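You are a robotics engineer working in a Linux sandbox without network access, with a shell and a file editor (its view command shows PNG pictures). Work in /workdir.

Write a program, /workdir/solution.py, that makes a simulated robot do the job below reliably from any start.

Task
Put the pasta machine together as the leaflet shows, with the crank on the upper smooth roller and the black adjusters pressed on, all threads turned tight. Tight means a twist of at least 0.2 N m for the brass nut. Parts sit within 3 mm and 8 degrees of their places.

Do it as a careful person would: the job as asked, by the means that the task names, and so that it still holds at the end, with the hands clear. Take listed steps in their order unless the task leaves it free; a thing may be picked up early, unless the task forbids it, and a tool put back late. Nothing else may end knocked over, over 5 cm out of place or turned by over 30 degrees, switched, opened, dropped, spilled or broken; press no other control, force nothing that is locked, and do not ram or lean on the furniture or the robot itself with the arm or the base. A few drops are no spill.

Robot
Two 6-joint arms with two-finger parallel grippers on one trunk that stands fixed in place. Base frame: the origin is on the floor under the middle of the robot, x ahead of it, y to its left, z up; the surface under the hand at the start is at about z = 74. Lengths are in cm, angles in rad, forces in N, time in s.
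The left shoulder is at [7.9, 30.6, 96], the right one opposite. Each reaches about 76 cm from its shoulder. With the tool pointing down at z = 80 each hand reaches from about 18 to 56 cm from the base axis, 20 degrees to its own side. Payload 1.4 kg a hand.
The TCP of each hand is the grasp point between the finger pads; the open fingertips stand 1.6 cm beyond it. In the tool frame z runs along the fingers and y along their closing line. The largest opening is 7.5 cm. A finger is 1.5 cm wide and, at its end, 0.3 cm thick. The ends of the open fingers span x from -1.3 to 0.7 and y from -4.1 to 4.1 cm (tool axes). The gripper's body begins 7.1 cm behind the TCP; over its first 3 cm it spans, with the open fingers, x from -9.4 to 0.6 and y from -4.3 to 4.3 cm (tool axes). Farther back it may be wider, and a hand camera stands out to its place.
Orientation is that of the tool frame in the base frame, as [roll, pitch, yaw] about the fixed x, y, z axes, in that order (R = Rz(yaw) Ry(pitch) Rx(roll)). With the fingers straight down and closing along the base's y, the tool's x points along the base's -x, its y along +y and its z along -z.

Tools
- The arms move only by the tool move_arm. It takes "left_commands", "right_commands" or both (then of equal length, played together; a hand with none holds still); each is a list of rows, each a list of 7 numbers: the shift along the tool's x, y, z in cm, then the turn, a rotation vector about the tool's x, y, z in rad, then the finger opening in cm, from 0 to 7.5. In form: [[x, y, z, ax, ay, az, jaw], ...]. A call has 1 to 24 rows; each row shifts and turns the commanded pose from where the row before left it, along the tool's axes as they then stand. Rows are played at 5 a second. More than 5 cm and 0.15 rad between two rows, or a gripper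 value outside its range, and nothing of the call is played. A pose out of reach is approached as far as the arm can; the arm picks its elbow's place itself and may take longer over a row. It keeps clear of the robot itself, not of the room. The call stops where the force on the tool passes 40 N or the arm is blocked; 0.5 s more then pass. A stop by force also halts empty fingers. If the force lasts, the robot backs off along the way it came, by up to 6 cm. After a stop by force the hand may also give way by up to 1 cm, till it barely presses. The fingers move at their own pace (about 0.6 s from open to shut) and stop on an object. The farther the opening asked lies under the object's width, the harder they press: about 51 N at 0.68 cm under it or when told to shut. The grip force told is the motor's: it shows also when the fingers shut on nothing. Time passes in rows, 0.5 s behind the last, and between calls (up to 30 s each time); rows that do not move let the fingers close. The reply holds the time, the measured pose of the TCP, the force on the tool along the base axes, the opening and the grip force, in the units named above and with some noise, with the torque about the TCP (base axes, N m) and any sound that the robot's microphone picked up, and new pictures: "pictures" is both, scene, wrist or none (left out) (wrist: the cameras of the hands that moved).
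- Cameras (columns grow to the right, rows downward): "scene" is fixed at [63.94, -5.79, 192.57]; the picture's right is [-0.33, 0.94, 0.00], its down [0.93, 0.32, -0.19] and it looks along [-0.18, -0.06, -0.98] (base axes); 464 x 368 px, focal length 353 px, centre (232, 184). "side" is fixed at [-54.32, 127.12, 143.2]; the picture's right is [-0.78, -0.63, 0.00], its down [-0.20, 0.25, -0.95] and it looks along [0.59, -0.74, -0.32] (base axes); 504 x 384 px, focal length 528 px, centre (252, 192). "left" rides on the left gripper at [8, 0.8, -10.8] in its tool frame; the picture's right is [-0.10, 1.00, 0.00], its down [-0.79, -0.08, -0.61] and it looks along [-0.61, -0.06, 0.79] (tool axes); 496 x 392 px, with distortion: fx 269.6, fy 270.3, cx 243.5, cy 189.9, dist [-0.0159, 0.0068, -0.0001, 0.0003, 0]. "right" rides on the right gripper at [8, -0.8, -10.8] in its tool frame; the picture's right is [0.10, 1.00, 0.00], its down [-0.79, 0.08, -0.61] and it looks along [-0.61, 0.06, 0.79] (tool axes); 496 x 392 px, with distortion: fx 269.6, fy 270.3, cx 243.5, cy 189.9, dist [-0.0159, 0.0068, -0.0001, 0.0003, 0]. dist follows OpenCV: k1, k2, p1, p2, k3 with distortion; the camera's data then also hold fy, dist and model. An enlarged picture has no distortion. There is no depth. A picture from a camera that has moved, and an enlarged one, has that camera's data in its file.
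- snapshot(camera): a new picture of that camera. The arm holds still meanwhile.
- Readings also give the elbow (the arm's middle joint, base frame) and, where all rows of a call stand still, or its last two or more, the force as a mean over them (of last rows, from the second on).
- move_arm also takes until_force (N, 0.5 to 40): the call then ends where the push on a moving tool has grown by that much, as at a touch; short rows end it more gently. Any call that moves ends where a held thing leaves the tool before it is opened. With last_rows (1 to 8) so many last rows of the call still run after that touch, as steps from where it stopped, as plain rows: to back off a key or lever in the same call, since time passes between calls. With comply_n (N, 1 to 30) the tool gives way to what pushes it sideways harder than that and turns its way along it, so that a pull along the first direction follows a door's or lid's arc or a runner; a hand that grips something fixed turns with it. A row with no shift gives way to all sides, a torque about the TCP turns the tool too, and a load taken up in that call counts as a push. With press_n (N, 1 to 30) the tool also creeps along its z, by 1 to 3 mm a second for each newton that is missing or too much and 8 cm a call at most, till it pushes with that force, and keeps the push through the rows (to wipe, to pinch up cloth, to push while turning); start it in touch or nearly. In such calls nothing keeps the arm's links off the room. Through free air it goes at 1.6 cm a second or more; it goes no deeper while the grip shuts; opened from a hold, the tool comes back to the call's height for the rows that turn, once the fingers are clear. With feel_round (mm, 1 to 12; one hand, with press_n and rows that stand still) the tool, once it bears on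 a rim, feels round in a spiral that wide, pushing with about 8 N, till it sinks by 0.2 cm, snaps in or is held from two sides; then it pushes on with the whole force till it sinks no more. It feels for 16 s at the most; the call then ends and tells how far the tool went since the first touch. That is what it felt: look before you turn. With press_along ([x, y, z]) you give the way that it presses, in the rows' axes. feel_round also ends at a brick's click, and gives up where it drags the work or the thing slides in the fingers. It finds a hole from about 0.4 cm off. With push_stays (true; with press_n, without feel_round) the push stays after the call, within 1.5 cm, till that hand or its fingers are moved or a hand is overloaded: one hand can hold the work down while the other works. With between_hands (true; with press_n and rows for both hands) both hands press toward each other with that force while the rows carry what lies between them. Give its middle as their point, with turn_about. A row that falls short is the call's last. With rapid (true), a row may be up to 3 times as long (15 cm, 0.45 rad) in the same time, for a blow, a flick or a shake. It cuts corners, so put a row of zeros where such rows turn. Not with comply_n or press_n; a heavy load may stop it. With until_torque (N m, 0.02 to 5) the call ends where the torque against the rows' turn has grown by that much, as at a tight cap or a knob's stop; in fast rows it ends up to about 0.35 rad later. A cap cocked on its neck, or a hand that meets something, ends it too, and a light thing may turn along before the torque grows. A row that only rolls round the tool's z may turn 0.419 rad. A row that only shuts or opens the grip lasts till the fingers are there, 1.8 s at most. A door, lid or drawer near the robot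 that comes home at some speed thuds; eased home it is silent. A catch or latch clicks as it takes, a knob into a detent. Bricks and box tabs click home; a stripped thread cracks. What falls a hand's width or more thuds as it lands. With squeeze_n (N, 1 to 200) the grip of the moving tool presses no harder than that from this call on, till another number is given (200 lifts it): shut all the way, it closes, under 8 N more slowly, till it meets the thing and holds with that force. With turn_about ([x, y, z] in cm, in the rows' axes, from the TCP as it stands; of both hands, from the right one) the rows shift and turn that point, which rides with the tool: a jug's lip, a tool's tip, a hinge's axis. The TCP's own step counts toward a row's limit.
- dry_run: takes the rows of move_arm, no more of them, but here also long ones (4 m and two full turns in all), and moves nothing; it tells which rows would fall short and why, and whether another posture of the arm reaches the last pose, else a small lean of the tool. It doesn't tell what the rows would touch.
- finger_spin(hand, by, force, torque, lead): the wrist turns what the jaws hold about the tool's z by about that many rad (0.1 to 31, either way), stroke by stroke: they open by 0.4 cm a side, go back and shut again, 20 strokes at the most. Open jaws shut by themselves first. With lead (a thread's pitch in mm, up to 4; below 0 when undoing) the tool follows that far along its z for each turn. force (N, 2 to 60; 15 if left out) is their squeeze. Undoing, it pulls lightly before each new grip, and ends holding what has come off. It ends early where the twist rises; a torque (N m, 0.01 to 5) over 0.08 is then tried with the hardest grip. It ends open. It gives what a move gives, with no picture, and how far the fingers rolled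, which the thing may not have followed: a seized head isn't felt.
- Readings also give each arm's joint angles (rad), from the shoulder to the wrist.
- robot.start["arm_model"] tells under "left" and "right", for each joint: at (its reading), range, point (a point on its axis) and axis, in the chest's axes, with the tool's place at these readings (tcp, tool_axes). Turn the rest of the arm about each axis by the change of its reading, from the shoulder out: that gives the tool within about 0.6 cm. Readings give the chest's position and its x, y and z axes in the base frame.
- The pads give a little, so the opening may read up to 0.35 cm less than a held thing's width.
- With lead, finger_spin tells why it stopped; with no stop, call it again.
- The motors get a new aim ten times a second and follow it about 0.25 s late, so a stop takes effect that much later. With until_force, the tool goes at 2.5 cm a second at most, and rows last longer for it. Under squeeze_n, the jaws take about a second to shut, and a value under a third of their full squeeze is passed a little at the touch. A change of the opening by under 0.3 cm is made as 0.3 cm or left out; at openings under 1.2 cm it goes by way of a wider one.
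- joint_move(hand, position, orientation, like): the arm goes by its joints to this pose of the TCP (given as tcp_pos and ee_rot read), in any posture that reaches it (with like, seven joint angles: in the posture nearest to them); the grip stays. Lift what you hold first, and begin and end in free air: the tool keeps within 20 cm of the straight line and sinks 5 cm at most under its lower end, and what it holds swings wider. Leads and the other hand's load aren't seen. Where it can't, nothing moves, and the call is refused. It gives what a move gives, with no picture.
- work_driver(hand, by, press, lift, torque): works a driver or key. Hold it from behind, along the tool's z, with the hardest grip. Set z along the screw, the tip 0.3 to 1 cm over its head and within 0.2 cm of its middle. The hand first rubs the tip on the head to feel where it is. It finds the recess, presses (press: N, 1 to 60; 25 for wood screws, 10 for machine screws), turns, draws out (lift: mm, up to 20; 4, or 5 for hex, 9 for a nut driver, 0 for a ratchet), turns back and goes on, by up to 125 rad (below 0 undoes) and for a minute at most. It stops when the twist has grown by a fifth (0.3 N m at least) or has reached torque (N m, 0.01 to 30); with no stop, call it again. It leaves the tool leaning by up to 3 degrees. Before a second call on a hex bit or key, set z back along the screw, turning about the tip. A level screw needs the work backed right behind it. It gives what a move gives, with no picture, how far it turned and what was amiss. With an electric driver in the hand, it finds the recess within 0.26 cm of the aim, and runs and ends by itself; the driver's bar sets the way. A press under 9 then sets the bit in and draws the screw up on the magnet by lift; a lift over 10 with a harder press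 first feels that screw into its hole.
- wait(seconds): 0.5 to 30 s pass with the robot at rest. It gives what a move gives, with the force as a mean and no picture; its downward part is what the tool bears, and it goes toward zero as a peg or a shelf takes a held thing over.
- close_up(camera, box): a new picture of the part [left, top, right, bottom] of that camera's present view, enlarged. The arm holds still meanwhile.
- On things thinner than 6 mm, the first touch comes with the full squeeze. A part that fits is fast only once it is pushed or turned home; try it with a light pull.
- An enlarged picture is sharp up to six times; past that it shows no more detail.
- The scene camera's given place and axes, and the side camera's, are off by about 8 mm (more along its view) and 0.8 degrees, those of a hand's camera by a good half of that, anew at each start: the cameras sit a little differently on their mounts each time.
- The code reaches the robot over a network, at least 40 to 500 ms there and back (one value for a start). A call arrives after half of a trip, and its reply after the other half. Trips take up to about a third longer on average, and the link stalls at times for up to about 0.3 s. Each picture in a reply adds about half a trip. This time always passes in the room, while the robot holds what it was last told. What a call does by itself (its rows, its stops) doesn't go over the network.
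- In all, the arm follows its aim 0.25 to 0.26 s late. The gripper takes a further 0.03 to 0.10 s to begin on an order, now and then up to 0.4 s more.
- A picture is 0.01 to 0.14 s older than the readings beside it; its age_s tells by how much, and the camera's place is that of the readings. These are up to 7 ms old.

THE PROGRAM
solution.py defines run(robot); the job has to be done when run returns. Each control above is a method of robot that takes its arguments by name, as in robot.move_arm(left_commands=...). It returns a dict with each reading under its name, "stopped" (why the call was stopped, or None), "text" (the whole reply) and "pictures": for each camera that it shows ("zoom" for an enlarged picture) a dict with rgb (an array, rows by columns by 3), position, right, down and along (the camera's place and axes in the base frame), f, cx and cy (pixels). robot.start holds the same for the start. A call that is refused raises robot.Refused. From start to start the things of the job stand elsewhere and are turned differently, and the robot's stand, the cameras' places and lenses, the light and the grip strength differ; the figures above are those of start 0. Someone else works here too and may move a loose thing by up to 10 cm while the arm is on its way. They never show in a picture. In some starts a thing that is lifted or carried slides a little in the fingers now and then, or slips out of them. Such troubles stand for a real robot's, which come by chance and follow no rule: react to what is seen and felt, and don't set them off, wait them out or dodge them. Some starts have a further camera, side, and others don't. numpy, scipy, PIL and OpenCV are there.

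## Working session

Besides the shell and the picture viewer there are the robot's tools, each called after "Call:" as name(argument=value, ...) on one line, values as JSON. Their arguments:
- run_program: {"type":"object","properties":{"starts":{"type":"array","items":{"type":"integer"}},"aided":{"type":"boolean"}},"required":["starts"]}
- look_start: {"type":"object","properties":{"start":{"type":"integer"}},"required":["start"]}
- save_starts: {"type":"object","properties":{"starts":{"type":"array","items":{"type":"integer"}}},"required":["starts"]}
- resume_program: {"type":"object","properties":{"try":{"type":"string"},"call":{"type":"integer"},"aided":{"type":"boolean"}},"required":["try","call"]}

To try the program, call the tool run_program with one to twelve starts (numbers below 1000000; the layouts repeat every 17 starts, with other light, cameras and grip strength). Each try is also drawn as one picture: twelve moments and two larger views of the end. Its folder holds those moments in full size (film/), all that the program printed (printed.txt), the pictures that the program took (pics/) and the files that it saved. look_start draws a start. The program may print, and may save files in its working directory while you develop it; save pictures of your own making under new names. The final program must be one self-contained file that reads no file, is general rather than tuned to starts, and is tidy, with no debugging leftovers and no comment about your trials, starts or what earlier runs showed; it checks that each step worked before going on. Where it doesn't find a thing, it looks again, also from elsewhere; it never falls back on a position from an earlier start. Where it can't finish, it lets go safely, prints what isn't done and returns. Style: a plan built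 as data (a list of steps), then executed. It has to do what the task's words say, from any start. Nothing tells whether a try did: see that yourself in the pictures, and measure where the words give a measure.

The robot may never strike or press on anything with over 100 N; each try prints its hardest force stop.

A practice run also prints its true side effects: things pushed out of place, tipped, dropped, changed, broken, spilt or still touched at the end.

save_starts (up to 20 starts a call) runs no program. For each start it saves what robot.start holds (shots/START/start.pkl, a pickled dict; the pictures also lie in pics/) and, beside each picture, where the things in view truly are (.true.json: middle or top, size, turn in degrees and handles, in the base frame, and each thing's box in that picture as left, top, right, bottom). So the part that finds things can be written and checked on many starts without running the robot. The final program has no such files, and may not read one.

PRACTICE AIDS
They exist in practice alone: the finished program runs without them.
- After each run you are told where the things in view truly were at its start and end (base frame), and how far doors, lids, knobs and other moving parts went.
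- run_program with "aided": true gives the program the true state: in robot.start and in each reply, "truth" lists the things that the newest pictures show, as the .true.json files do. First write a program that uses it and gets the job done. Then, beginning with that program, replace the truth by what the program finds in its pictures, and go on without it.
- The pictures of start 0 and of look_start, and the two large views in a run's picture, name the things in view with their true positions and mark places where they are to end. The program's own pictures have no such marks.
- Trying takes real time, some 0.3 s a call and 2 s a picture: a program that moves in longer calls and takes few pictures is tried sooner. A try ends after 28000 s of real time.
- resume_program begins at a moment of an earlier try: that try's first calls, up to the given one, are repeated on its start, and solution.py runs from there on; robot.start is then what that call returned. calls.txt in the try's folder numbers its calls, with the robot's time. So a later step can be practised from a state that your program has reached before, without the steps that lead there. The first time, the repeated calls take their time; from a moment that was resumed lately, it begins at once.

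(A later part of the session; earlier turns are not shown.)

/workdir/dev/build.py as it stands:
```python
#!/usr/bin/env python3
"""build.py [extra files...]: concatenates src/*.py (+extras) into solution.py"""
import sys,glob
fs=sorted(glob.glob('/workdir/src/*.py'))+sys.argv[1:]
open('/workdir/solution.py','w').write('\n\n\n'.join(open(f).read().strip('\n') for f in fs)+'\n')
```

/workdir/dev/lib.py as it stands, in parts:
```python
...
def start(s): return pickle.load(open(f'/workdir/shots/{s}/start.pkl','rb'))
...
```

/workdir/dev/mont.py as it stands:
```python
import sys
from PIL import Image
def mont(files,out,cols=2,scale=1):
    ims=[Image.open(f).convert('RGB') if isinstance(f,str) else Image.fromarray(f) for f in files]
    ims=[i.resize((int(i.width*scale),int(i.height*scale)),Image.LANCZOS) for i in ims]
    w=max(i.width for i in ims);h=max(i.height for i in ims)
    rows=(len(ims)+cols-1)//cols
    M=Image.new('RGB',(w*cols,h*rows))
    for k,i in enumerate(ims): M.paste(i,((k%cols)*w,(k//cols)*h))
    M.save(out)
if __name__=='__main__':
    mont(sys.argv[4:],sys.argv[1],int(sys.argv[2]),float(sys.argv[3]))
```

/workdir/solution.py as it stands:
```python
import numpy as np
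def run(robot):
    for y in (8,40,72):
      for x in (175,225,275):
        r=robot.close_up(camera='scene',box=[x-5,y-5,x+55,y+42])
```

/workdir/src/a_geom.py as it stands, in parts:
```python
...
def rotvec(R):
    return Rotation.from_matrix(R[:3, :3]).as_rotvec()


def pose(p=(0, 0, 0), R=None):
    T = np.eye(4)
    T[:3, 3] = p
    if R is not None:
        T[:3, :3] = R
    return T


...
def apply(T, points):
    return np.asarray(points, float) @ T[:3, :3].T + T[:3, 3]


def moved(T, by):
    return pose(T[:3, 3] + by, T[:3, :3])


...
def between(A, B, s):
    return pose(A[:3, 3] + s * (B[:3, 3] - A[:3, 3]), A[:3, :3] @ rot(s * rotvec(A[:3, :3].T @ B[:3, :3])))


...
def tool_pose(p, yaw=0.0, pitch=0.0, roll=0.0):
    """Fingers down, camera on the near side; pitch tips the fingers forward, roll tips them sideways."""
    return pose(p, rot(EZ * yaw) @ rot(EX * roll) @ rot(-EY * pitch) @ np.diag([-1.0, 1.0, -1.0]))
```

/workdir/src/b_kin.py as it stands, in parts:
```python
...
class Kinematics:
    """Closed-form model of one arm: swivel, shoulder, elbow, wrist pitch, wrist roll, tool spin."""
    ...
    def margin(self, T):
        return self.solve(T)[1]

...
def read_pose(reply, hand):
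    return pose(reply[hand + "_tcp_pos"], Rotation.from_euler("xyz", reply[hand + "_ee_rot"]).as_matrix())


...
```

```bash
cd /workdir; cat > dev/rig.py <<'E'
import pickle
np.set_printoptions(precision=2,suppress=True,linewidth=170)
class Rig:
    def __init__(s,robot):
        s.r=robot; s.last=robot.start; s.cmd={h:read_pose(robot.start,h) for h in HANDS}; s.jaw={h:robot.start[h+'_grip_width'] for h in HANDS}
        s.kin={h:Kinematics(robot.start,h) for h in HANDS} if 'arm_model' in robot.start else None
        s.log=[]
    def rows(s,h,T,step=3.0,ang=0.12,n=None,hold=0):
        A=s.cmd[h]; d,a=gap(A,T); n=n or max(1,math.ceil(max(d/step,a/ang))); out=[]; P=A
        for i in range(n):
            Q=between(A,T,(i+1)/n); D=inv(P)@Q; out.append([*map(float,D[:3,3]),*map(float,rotvec(D)),s.jaw[h]]); P=Q
        s.cmd[h]=T
        return out+[[0,0,0,0,0,0,s.jaw[h]]]*hold
    def go(s,h,T,step=3.0,ang=0.12,n=None,hold=0,jaw=None,tag='',quiet=False,**kw):
        if jaw is not None: s.jaw[h]=jaw
        rows=s.rows(h,T,step,ang,n,hold)
        for i in range(0,len(rows),24):
            s.last=s.r.move_arm(**{h+'_commands':rows[i:i+24]},**kw)
            if s.last['stopped']: break
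        M=read_pose(s.last,h)
        if not quiet: print(tag,'t%.1f'%s.last['time'],h[0],'at',M[:3,3],'err',M[:3,3]-T[:3,3],'rot',rotvec(M[:3,:3]@T[:3,:3].T)/DEG,'F',s.last[h+'_wrist_force'],'w',s.last[h+'_grip_width'],s.last['stopped'] or '')
        s.log.append((h,T,{k:v for k,v in s.last.items() if k!='pictures'}))
        return s.last
    def save(s): pickle.dump(s.log,open('log.pkl','wb'))
E
cat > /tmp/e.py <<'E'
def run(robot):
    import os
    t0=time.time()
    g=Rig(robot); h='right'
    print(os.getcwd())
    r=g.go(h,g.cmd[h],hold=2,tag='still'); print(r['text']); print(r.keys())
    for i in range(3): g.go(h,g.cmd[h],tag='still')
    T=tool_pose((40,-15,98),0.3,0.3)
    g.go(h,T,tag='go')
    for i in range(3): g.go(h,T,tag='still')
    for d in (EX,-EX,EY,-EY,EZ,-EZ):
        for i in range(6):
            T=moved(T,d*0.2); g.go(h,T,tag=str(d))
    for d in (EX,-EX,EY,-EY,EZ,-EZ):
        T=moved(T,d*4); g.go(h,T,tag=str(d))
    print(robot.dry_run(right_commands=[[0,0,50,0,0,0,7.5]])['text'])
    print(time.time()-t0)
    g.save()
E
python3 dev/build.py dev/rig.py /tmp/e.py
```

```text
(no output)
```

Call:
run_program(starts=[2])

```text
start 2: the program crashed; ended at 0 s after 1 calls; force stops 0; side effects: none; picture: runs/005_start2/film.png
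truly, at the start (base frame, cm): machine base middle [45.5, 2.8, 80.6], turned -90.0 degrees; smooth roller middle [35.2, 31.5, 76.6], turned -90.0 degrees; ribbed roller middle [41.7, 31.5, 76.6], turned -90.0 degrees; smooth roller middle [48.2, 31.5, 76.6], turned -90.0 degrees; ribbed roller middle [28.7, 31.5, 76.6], turned -90.0 degrees; slide block middle [33.7, 13.7, 75.0], turned -24.0 degrees; slide block middle [27.6, 16.7, 75.0], turned 135.0 degrees; side frame middle [58.3, -24.1, 79.9], turned -115.0 degrees; top bar middle [29.6, -15.5, 75.1], turned -116.0 degrees; slide block middle [32.9, 7.6, 75.0], turned 166.0 degrees; slide block middle [41.1, -12.7, 75.0], turned -22.0 degrees; side frame middle [55.3, -30.5, 79.9], turned -115.0 degrees; top bar middle [38.1, -38.4, 75.1], turned -19.0 degrees; gear guard middle [58.0, 26.8, 79.4], turned -10.0 degrees; crank handle middle [29.5, -2.8, 75.0], turned -91.0 degrees; brass nut middle [58.1, 4.0, 74.9], turned 162.0 degrees
truly, at the end (base frame, cm): machine base middle [45.5, 2.8, 80.6], turned -90.0 degrees; smooth roller middle [35.2, 31.5, 76.6], turned -90.0 degrees; ribbed roller middle [41.7, 31.5, 76.6], turned -90.0 degrees; smooth roller middle [48.2, 31.5, 76.6], turned -90.0 degrees; ribbed roller middle [28.7, 31.5, 76.6], turned -90.0 degrees; slide block middle [33.7, 13.7, 75.0], turned -24.0 degrees; slide block middle [27.6, 16.7, 75.0], turned 135.0 degrees; side frame middle [58.3, -24.1, 79.9], turned -115.0 degrees; top bar middle [29.6, -15.5, 75.1], turned -116.0 degrees; slide block middle [32.9, 7.6, 75.0], turned 166.0 degrees; slide block middle [41.1, -12.7, 75.0], turned -22.0 degrees; side frame middle [55.3, -30.5, 79.9], turned -115.0 degrees; top bar middle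 [38.1, -38.4, 75.1], turned -19.0 degrees; gear guard middle [58.0, 26.8, 79.4], turned -10.0 degrees; crank handle middle [29.5, -2.8, 75.0], turned -91.0 degrees; brass nut middle [58.1, 4.0, 74.9], turned 162.0 degrees
/workdir/runs/005_start2
Traceback (most recent call last):
  File "solution.py", line 178, in run
    r=g.go(h,g.cmd[h],hold=2,tag='still'); print(r['text']); print(r.keys())
  File "solution.py", line 164, in go
    s.last=s.r.move_arm(**{h+'_commands':rows[i:i+24]},**kw)
           ~~~~~~~~~~~~^^^^^^^^^^^^^^^^^^^^^^^^^^^^^^^^^^^^^
Refused: 7.51 is not a number from 0 to 7.5
```

```bash
cd /workdir; sed -i "s/s.jaw={h:robot.start\[h+'_grip_width'\] for h in HANDS}/s.jaw={h:min(7.5,robot.start[h+'_grip_width']) for h in HANDS}/" dev/rig.py
cat >> dev/rig.py <<'E'
import sys
sys.stdout=open('log.txt','w',buffering=1)
E
python3 dev/build.py dev/rig.py /tmp/e.py
```

```text
(no output)
```

Call:
run_program(starts=[2])

```text
start 2: the program ran to its end; ended at 46 s after 51 calls; force stops 0; side effects: none; picture: runs/006_start2/film.png
truly, at the start (base frame, cm): machine base middle [45.5, 2.8, 80.6], turned -90.0 degrees; smooth roller middle [35.2, 31.5, 76.6], turned -90.0 degrees; ribbed roller middle [41.7, 31.5, 76.6], turned -90.0 degrees; smooth roller middle [48.2, 31.5, 76.6], turned -90.0 degrees; ribbed roller middle [28.7, 31.5, 76.6], turned -90.0 degrees; slide block middle [33.7, 13.7, 75.0], turned -24.0 degrees; slide block middle [27.6, 16.7, 75.0], turned 135.0 degrees; side frame middle [58.3, -24.1, 79.9], turned -115.0 degrees; top bar middle [29.6, -15.5, 75.1], turned -116.0 degrees; slide block middle [32.9, 7.6, 75.0], turned 166.0 degrees; slide block middle [41.1, -12.7, 75.0], turned -22.0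 degrees; side frame middle [55.3, -30.5, 79.9], turned -115.0 degrees; top bar middle [38.1, -38.4, 75.1], turned -19.0 degrees; gear guard middle [58.0, 26.8, 79.4], turned -10.0 degrees; crank handle middle [29.5, -2.8, 75.0], turned -91.0 degrees; brass nut middle [58.1, 4.0, 74.9], turned 162.0 degrees
truly, at the end (base frame, cm): machine base middle [45.5, 2.8, 80.6], turned -90.0 degrees; smooth roller middle [35.2, 31.5, 76.6], turned -90.0 degrees; ribbed roller middle [41.7, 31.5, 76.6], turned -90.0 degrees; smooth roller middle [48.2, 31.5, 76.6], turned -90.0 degrees; ribbed roller middle [28.7, 31.5, 76.6], turned -90.0 degrees; slide block middle [33.7, 13.7, 75.0], turned -24.0 degrees; slide block middle [27.6, 16.7, 75.0], turned 135.0 degrees; side frame middle [58.3, -24.1, 79.9], turned -115.0 degrees; top bar middle [29.6, -15.5, 75.1], turned -116.0 degrees; slide block middle [32.9, 7.6, 75.0], turned 166.0 degrees; slide block middle [41.1, -12.7, 75.0], turned -22.0 degrees; side frame middle [55.3, -30.5, 79.9], turned -115.0 degrees; top bar middle [38.1, -38.4, 75.1], turned -19.0 degrees; gear guard middle [58.0, 26.8, 79.4], turned -10.0 degrees; crank handle middle [29.5, -2.8, 75.0], turned -91.0 degrees; brass nut middle [58.1, 4.0, 74.9], turned 162.0 degrees
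```

```bash
cd /workdir; cat runs/006*/log.txt | cut -c1-200
```

```text
/workdir/runs/006_start2
still t1.2 r at [ 29.12 -26.89 102.64] err [ 0.01 -0.01  0.  ] rot [0. 0. 0.] F [-0.5, -0.9, -0.5] w 7.51 
time: 1.2
left_tcp_pos: [26.68, 4.94, 99.2]
left_ee_rot: [-3.11, 0.004, 3.129]
left_wrist_force: [0.0, 0.0, -0.2]
left_mean force: [0.1, 0.01, 0.13]
left_moment: [0.0, -0.01, -0.03]
left_grip_width: 7.51
left_finger_force: 0.1
left_joint angles: [0.777, 0.298, 0.0, 1.433, 1.386, 1.55, 0.764]
left_elbow: [13.0, 23.21, 121.21]
right_tcp_pos: [29.12, -26.89, 102.64]
right_ee_rot: [3.133, 0.01, -3.131]
right_wrist_force: [-0.5, -0.9, -0.5]
right_mean force: [-0.01, -0.05, 0.11]
right_moment: [0.0, 0.03, 0.0]
right_grip_width: 7.51
right_finger_force: 0.0
right_joint angles: [0.11, 0.021, 0.0, 1.618, 1.492, 1.564, 0.101]
right_elbow: [8.63, -29.71, 122.39]
right joints allow a turn about the tool's z of: [2.094, -2.269]
chest position: [-0.0, -0.01, 96.0]
chest axes: [[1.0, 0.0, 0.0], [0.0, 1.0, 0.0], [0.0, 0.0, 1.0]]
dict_keys(['stopped', 'text', 'time', 'left_tcp_pos', 'left_ee_rot', 'left_wrist_force', 'left_mean force', 'left_moment', 'left_grip_width', 'left_finger_force', 'left_joint angles', 'left_elbow', 'r
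still t2.1 r at [ 29.12 -26.89 102.64] err [ 0.01 -0.01  0.  ] rot [0. 0. 0.] F [0.7, -0.7, -0.4] w 7.51 
still t2.9 r at [ 29.12 -26.89 102.64] err [ 0.01 -0.01  0.  ] rot [0. 0. 0.] F [0.1, 0.5, 1.0] w 7.51 
still t3.8 r at [ 29.12 -26.89 102.64] err [ 0.01 -0.01  0.  ] rot [0. 0. 0.] F [0.8, 0.7, 0.0] w 7.51 
go t5.6 r at [ 38.77 -15.42  97.93] err [-1.23 -0.42 -0.07] rot [ 0.3   2.36 -0.43] F [-1.8, -0.6, -1.0] w 7.51 
still t6.5 r at [ 39.15 -15.32  98.02] err [-0.85 -0.32  0.02] rot [ 0.45  1.45 -0.46] F [-2.0, -1.0, 0.2] w 7.51 
still t7.3 r at [ 39.18 -15.3   98.03] err [-0.82 -0.3   0.03] rot [ 0.47  1.4  -0.46] F [-1.6, -0.5, -0.7] w 7.51 
still t8.2 r at [ 39.19 -15.3   98.04] err [-0.81 -0.3   0.04] rot [ 0.47  1.4  -0.46] F [-1.3, -1.0, -1.0] w 7.51 
[1. 0. 0.] t9.0 r at [ 39.33 -15.24  98.12] err [-0.87 -0.24  0.12] rot [ 0.57  1.07 -0.45] F [-2.1, -1.5, -1.4] w 7.51 
[1. 0. 0.] t9.8 r at [ 39.52 -15.2   98.11] err [-0.88 -0.2   0.11] rot [ 0.59  1.02 -0.45] F [-1.7, -1.4, -1.4] w 7.51 
[1. 0. 0.] t10.7 r at [ 39.73 -15.13  98.12] err [-0.87 -0.13  0.12] rot [ 0.69  1.05 -0.42] F [-1.9, -1.0, -1.0] w 7.51 
[1. 0. 0.] t11.5 r at [ 39.98 -15.09  98.09] err [-0.82 -0.09  0.09] rot [ 0.72  0.94 -0.48] F [-2.1, -0.6, -1.5] w 7.51 
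[1. 0. 0.] t12.4 r at [ 40.17 -15.03  98.13] err [-0.83 -0.03  0.13] rot [ 0.79  0.72 -0.59] F [-2.6, -1.5, -1.4] w 7.51 
[1. 0. 0.] t13.2 r at [ 40.36 -15.01  98.1 ] err [-0.84 -0.01  0.1 ] rot [ 0.79  0.72 -0.47] F [-2.4, -0.7, -1.2] w 7.51 
[-1. -0. -0.] t14.1 r at [ 40.35 -14.97  98.11] err [-0.65  0.03  0.11] rot [ 0.69  0.69 -0.45] F [-2.2, -0.5, -0.4] w 7.51 
[-1. -0. -0.] t14.9 r at [ 40.35 -14.97  98.13] err [-0.45  0.03  0.13] rot [ 0.67  0.74 -0.51] F [-0.6, -0.6, -0.4] w 7.51 
[-1. -0. -0.] t15.8 r at [ 40.32 -14.92  98.11] err [-0.28  0.08  0.11] rot [ 0.67  0.74 -0.34] F [1.0, 0.9, 0.2] w 7.51 
[-1. -0. -0.] t16.6 r at [ 40.31 -14.93  98.12] err [-0.09  0.07  0.12] rot [ 0.67  0.74 -0.45] F [1.7, 0.6, 0.7] w 7.51 
[-1. -0. -0.] t17.5 r at [ 40.2  -14.89  97.97] err [ 0.    0.11 -0.03] rot [ 0.62  0.91 -0.34] F [1.7, -0.1, 0.3] w 7.51 
[-1. -0. -0.] t18.3 r at [ 39.91 -15.    97.66] err [-0.09  0.   -0.34] rot [ 0.31  1.53 -0.26] F [1.5, 1.5, 0.8] w 7.51 
[0. 1. 0.] t19.2 r at [ 39.9  -14.98  97.66] err [-0.1  -0.18 -0.34] rot [ 0.31  1.53 -0.26] F [2.5, 1.1, 2.2] w 7.51 
[0. 1. 0.] t20.0 r at [ 39.82 -14.74  97.64] err [-0.18 -0.14 -0.36] rot [0.36 1.55 0.16] F [1.4, 0.5, 0.8] w 7.51 
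[0. 1. 0.] t20.9 r at [ 39.73 -14.58  97.66] err [-0.27 -0.18 -0.34] rot [0.25 1.52 0.3 ] F [1.5, 0.6, -0.2] w 7.51 
[0. 1. 0.] t21.9 r at [ 39.68 -14.48  97.65] err [-0.32 -0.28 -0.35] rot [0.2  1.5  0.51] F [-0.2, -0.9, -0.5] w 7.51 
[0. 1. 0.] t22.8 r at [ 39.62 -14.29  97.65] err [-0.38 -0.29 -0.35] rot [-0.03  1.31  0.6 ] F [0.8, -0.2, -0.3] w 7.51 
[0. 1. 0.] t23.6 r at [ 39.54 -14.14  97.65] err [-0.46 -0.34 -0.35] rot [-0.03  1.31  0.6 ] F [-1.1, -0.2, -0.7] w 7.51 
[-0. -1. -0.] t24.5 r at [ 39.55 -14.15  97.66] err [-0.45 -0.15 -0.34] rot [-0.03  1.31  0.6 ] F [-1.1, 1.3, -0.3] w 7.51 
[-0. -1. -0.] t25.3 r at [ 39.58 -14.2   97.66] err [-0.42  0.   -0.34] rot [-0.03  1.31  0.54] F [-0.6, 0.4, -0.6] w 7.51 
[-0. -1. -0.] t26.1 r at [ 39.64 -14.3   97.66] err [-0.36  0.1  -0.34] rot [-0.03  1.31  0.43] F [1.7, -0.3, 0.3] w 7.51 
[-0. -1. -0.] t27.0 r at [ 39.64 -14.32  97.66] err [-0.36  0.28 -0.34] rot [-0.05  1.37  0.31] F [1.6, 0.3, 0.1] w 7.51 
[-0. -1. -0.] t27.8 r at [ 39.69 -14.44  97.67] err [-0.31  0.36 -0.33] rot [-0.04  1.37  0.2 ] F [0.6, 0.9, 0.7] w 7.51 
[-0. -1. -0.] t28.7 r at [ 39.78 -14.63  97.66] err [-0.22  0.37 -0.34] rot [-0.02  1.31 -0.09] F [1.1, 1.6, 0.9] w 7.51 
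[0. 0. 1.] t29.6 r at [ 39.78 -14.65  97.66] err [-0.22  0.35 -0.54] rot [-0.02  1.31 -0.09] F [1.2, 1.3, 0.3] w 7.51 
[0. 0. 1.] t30.4 r at [ 39.78 -14.66  97.66] err [-0.22  0.34 -0.74] rot [-0.02  1.31 -0.09] F [-0.7, 0.3, 0.4] w 7.51 
[0. 0. 1.] t31.2 r at [ 39.78 -14.67  97.67] err [-0.22  0.33 -0.93] rot [-0.02  1.31 -0.09] F [0.3, -0.4, -0.9] w 7.51 
[0. 0. 1.] t32.1 r at [ 39.79 -14.68  97.69] err [-0.21  0.32 -1.11] rot [-0.01  1.26 -0.09] F [-1.1, -0.1, -0.9] w 7.51 
[0. 0. 1.] t33.0 r at [ 39.86 -14.62  97.91] err [-0.14  0.38 -1.09] rot [ 0.06  1.04 -0.14] F [-1.5, -0.6, -1.8] w 7.51 
[0. 0. 1.] t33.8 r at [ 39.9  -14.64  98.1 ] err [-0.1   0.36 -1.1 ] rot [ 0.09  0.93 -0.2 ] F [-1.6, -0.2, -1.3] w 7.51 
[-0. -0. -1.] t34.7 r at [ 39.87 -14.66  98.11] err [-0.13  0.34 -0.89] rot [ 0.06  1.04 -0.2 ] F [-0.2, 0.4, -1.4] w 7.51 
[-0. -0. -1.] t35.6 r at [ 39.88 -14.66  98.11] err [-0.12  0.34 -0.69] rot [ 0.06  1.04 -0.2 ] F [1.3, 1.0, 0.9] w 7.51 
[-0. -0. -1.] t36.4 r at [ 39.88 -14.67  98.11] err [-0.12  0.33 -0.49] rot [ 0.06  1.04 -0.2 ] F [-0.2, 1.2, -0.1] w 7.51 
[-0. -0. -1.] t37.3 r at [ 39.88 -14.66  98.11] err [-0.12  0.34 -0.29] rot [ 0.06  1.04 -0.2 ] F [1.1, 0.3, 0.8] w 7.51 
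[-0. -0. -1.] t38.2 r at [ 39.82 -14.69  98.04] err [-0.18  0.31 -0.16] rot [ 0.03  1.15 -0.2 ] F [2.0, 0.1, 0.7] w 7.51 
[-0. -0. -1.] t39.0 r at [ 39.79 -14.73  97.78] err [-0.21  0.27 -0.22] rot [-0.01  1.26 -0.2 ] F [1.7, 0.8, 1.0] w 7.51 
[1. 0. 0.] t40.1 r at [ 43.99 -14.7   98.26] err [-0.01  0.3   0.26] rot [ 0.7  -1.46 -0.92] F [-2.1, -0.7, -1.6] w 7.51 
[-1. -0. -0.] t41.1 r at [ 39.81 -15.34  97.44] err [-0.19 -0.34 -0.56] rot [-0.81  1.91  0.55] F [1.7, 0.4, 1.1] w 7.51 
[0. 1. 0.] t42.2 r at [ 39.58 -11.11  98.27] err [-0.42 -0.11  0.27] rot [ 0.87 -0.26  1.47] F [-1.2, -1.1, -1.0] w 7.51 
[-0. -1. -0.] t43.2 r at [ 39.92 -14.96  97.16] err [-0.08  0.04 -0.84] rot [-0.99  1.68 -1.42] F [2.8, 1.4, 1.0] w 7.51 
[0. 0. 1.] t44.2 r at [ 40.6  -14.76 101.3 ] err [ 0.6   0.24 -0.7 ] rot [ 0.08 -0.93 -0.95] F [-1.4, 1.2, -0.5] w 7.51 
[-0. -0. -1.] t45.3 r at [ 39.55 -15.22  97.51] err [-0.45 -0.22 -0.49] rot [-1.41  2.27 -1.02] F [1.7, 0.1, 0.9] w 7.51 
every row is in reach
25.788188934326172
```

```bash
cd /workdir; cat >> dev/rig.py <<'E'
def campose(pic): return pose(pic['position'],np.array([pic['right'],pic['down'],pic['along']]).T)
def view(g,h,target,dist,yaw,pitch,half,roll=0,ang=22*DEG,hop=None):
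    Tc=inv(read_pose(g.r.start,h))@campose(g.r.start['pictures'][h])
    R=tool_pose((0,0,0),yaw*DEG,pitch*DEG,roll*DEG)[:3,:3]
    d=R@np.array([-math.sin(ang),0,math.cos(ang)])
    T=pose(np.array(target)-dist*d-R@Tc[:3,3],R)
    m=g.kin[h].margin(T)[0]
    print('view',target,'tcp',T[:3,3],'margin %.2f'%m)
    if m<0.02: return
    if hop:
        g.go(h,pose((*g.cmd[h][:2,3],max(hop,g.cmd[h][2,3])),g.cmd[h][:3,:3]),quiet=True); g.go(h,pose((*T[:2,3],max(hop,T[2,3])),R),quiet=True)
    g.go(h,T,hold=3)
    C=read_pose(g.last,h)@Tc; p=apply(inv(C),target); u=243.5+270*p[0]/p[2]; v=190+270*p[1]/p[2]; r=270*half/p[2]
    b=[max(0,u-r*1.265),max(0,v-r),min(496,u+r*1.265),min(392,v+r)]
    g.r.close_up(camera=h,box=[int(x) for x in b])
E
cat > /tmp/e.py <<'E'
def run(robot):
    g=Rig(robot); t0=time.time()
    h='left'
    view(g,h,(45.5,2.8,77),36,-35,-10,15)
    view(g,h,(45.5,10,79),28,-35,15,10)
    view(g,h,(45.5,10,76),30,-70,10,8)
    view(g,h,(33.7,13.7,75),19,-25,0,3.5)
    view(g,h,(27.6,16.7,75),19,-45,25,3.5)
    view(g,h,(29.5,-2.8,75),22,-80,25,6,hop=88)
    view(g,h,(38,31.5,76),28,0,-15,13,hop=90)
    view(g,h,(28.7,22,76.5),18,-50,-10,4)
    view(g,h,(28.7,22,76.5),20,50,20,4,hop=92)
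    view(g,h,(28.7,41,76.5),18,10,0,4)
    view(g,h,(58,26.8,79),26,0,35,8,hop=92)
    view(g,h,(58,26.8,79),26,-60,20,8,hop=94)
    view(g,h,(58,26.8,79),26,60,20,8,hop=94)
    g.go(h,tool_pose((25,35,100)))
    h='right'
    view(g,h,(57,-27,80),30,0,25,9)
    view(g,h,(55.3,-30.5,80),26,60,25,8)
    view(g,h,(55.3,-30.5,84),26,-20,0,8)
    view(g,h,(29.6,-15.5,75),22,0,-15,8,hop=92)
    view(g,h,(29.6,-15.5,75),20,65,30,8)
    view(g,h,(29.5,-2.8,75),22,80,25,6)
    view(g,h,(41.1,-12.7,75),19,-20,30,3.5)
    view(g,h,(45.5,-7,80),26,0,30,9,hop=92)
    print(time.time()-t0); g.save()
E
python3 dev/build.py dev/rig.py /tmp/e.py
```

```text
(no output)
```

Call:
run_program(starts=[2])

```text
start 2: the program ran to its end; ended at 84 s after 55 calls; force stops 0; side effects: none; picture: runs/007_start2/film.png
truly, at the start (base frame, cm): machine base middle [45.5, 2.8, 80.6], turned -90.0 degrees; smooth roller middle [35.2, 31.5, 76.6], turned -90.0 degrees; ribbed roller middle [41.7, 31.5, 76.6], turned -90.0 degrees; smooth roller middle [48.2, 31.5, 76.6], turned -90.0 degrees; ribbed roller middle [28.7, 31.5, 76.6], turned -90.0 degrees; slide block middle [33.7, 13.7, 75.0], turned -24.0 degrees; slide block middle [27.6, 16.7, 75.0], turned 135.0 degrees; side frame middle [58.3, -24.1, 79.9], turned -115.0 degrees; top bar middle [29.6, -15.5, 75.1], turned -116.0 degrees; slide block middle [32.9, 7.6, 75.0], turned 166.0 degrees; slide block middle [41.1, -12.7, 75.0], turned -22.0 degrees; side frame middle [55.3, -30.5, 79.9], turned -115.0 degrees; top bar middle [38.1, -38.4, 75.1], turned -19.0 degrees; gear guard middle [58.0, 26.8, 79.4], turned -10.0 degrees; crank handle middle [29.5, -2.8, 75.0], turned -91.0 degrees;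 brass nut middle [58.1, 4.0, 74.9], turned 162.0 degrees
truly, at the end (base frame, cm): machine base middle [45.5, 2.8, 80.6], turned -90.0 degrees; smooth roller middle [35.2, 31.5, 76.6], turned -90.0 degrees; ribbed roller middle [41.7, 31.5, 76.6], turned -90.0 degrees; smooth roller middle [48.2, 31.5, 76.6], turned -90.0 degrees; ribbed roller middle [28.7, 31.5, 76.6], turned -90.0 degrees; slide block middle [33.7, 13.7, 75.0], turned -24.0 degrees; slide block middle [27.6, 16.7, 75.0], turned 135.0 degrees; side frame middle [58.3, -24.1, 79.9], turned -115.0 degrees; top bar middle [29.6, -15.5, 75.1], turned -116.0 degrees; slide block middle [32.9, 7.6, 75.0], turned 166.0 degrees; slide block middle [41.1, -12.7, 75.0], turned -22.0 degrees; side frame middle [55.3, -30.5, 79.9], turned -115.0 degrees; top bar middle [38.1, -38.4, 75.1], turned -19.0 degrees; gear guard middle [58.0, 26.8, 79.4], turned -10.0 degrees; crank handle middle [29.5, -2.8, 75.0], turned -91.0 degrees; brass nut middle [58.1, 4.0, 74.9], turned 162.0 degrees
```

```bash
cd /workdir; cat runs/007*/log.txt | cut -c1-130 | grep -v "^ t"; ls runs/007*/pics/*zoom.png | wc -l; python3 dev/mont.py /tmp/a.png 4 1 $(ls runs/007*/pics/*zoom.png | head -12); python3 dev/mont.py /tmp/b.png 4 1 $(ls runs/007*/pics/*zoom.png | tail -n +13)
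```

```text
view (45.5, 2.8, 77) tcp [ 43.9    3.14 100.13] margin -1.03
view (45.5, 10, 79) tcp [39.96 13.11 92.94] margin 0.60
view (45.5, 10, 76) tcp [42.8  15.56 92.14] margin 0.43
view (33.7, 13.7, 75) tcp [34.22 12.75 81.76] margin 0.74
view (27.6, 16.7, 75) tcp [25.69 17.71 81.49] margin 0.37
view (29.5, -2.8, 75) tcp [28.13  1.28 83.54] margin 0.96
view (38, 31.5, 76) tcp [39.49 30.86 91.24] margin 0.06
view (28.7, 22, 76.5) tcp [29.65 19.87 82.03] margin 0.68
view (28.7, 22, 76.5) tcp [27.8  19.94 83.89] margin 0.66
view (28.7, 41, 76.5) tcp [30.04 40.59 82.33] margin 0.83
view (58, 26.8, 79) tcp [48.97 26.16 88.85] margin 1.13
view (58, 26.8, 79) tcp [54.36 31.83 90.85] margin 0.31
view (58, 26.8, 79) tcp [55.46 21.13 90.85] margin 0.12
view (57, -27, 80) tcp [ 46.83 -26.3   94.04] margin 0.78
view (55.3, -30.5, 80) tcp [ 51.07 -36.42  91.31] margin 0.40
view (55.3, -30.5, 84) tcp [ 53.86 -29.23  97.31] margin -0.69
view (29.6, -15.5, 75) tcp [ 31.8  -14.8   84.35] margin 0.43
view (29.6, -15.5, 75) tcp [ 27.49 -18.35  81.94] margin 0.41
view (29.5, -2.8, 75) tcp [28.06 -6.93 83.58] margin 0.79
view (41.1, -12.7, 75) tcp [ 38.81 -11.12  81.32] margin 1.01
view (45.5, -7, 80) tcp [37.3  -6.3  90.63] margin 0.91
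54.33977794647217
19
```

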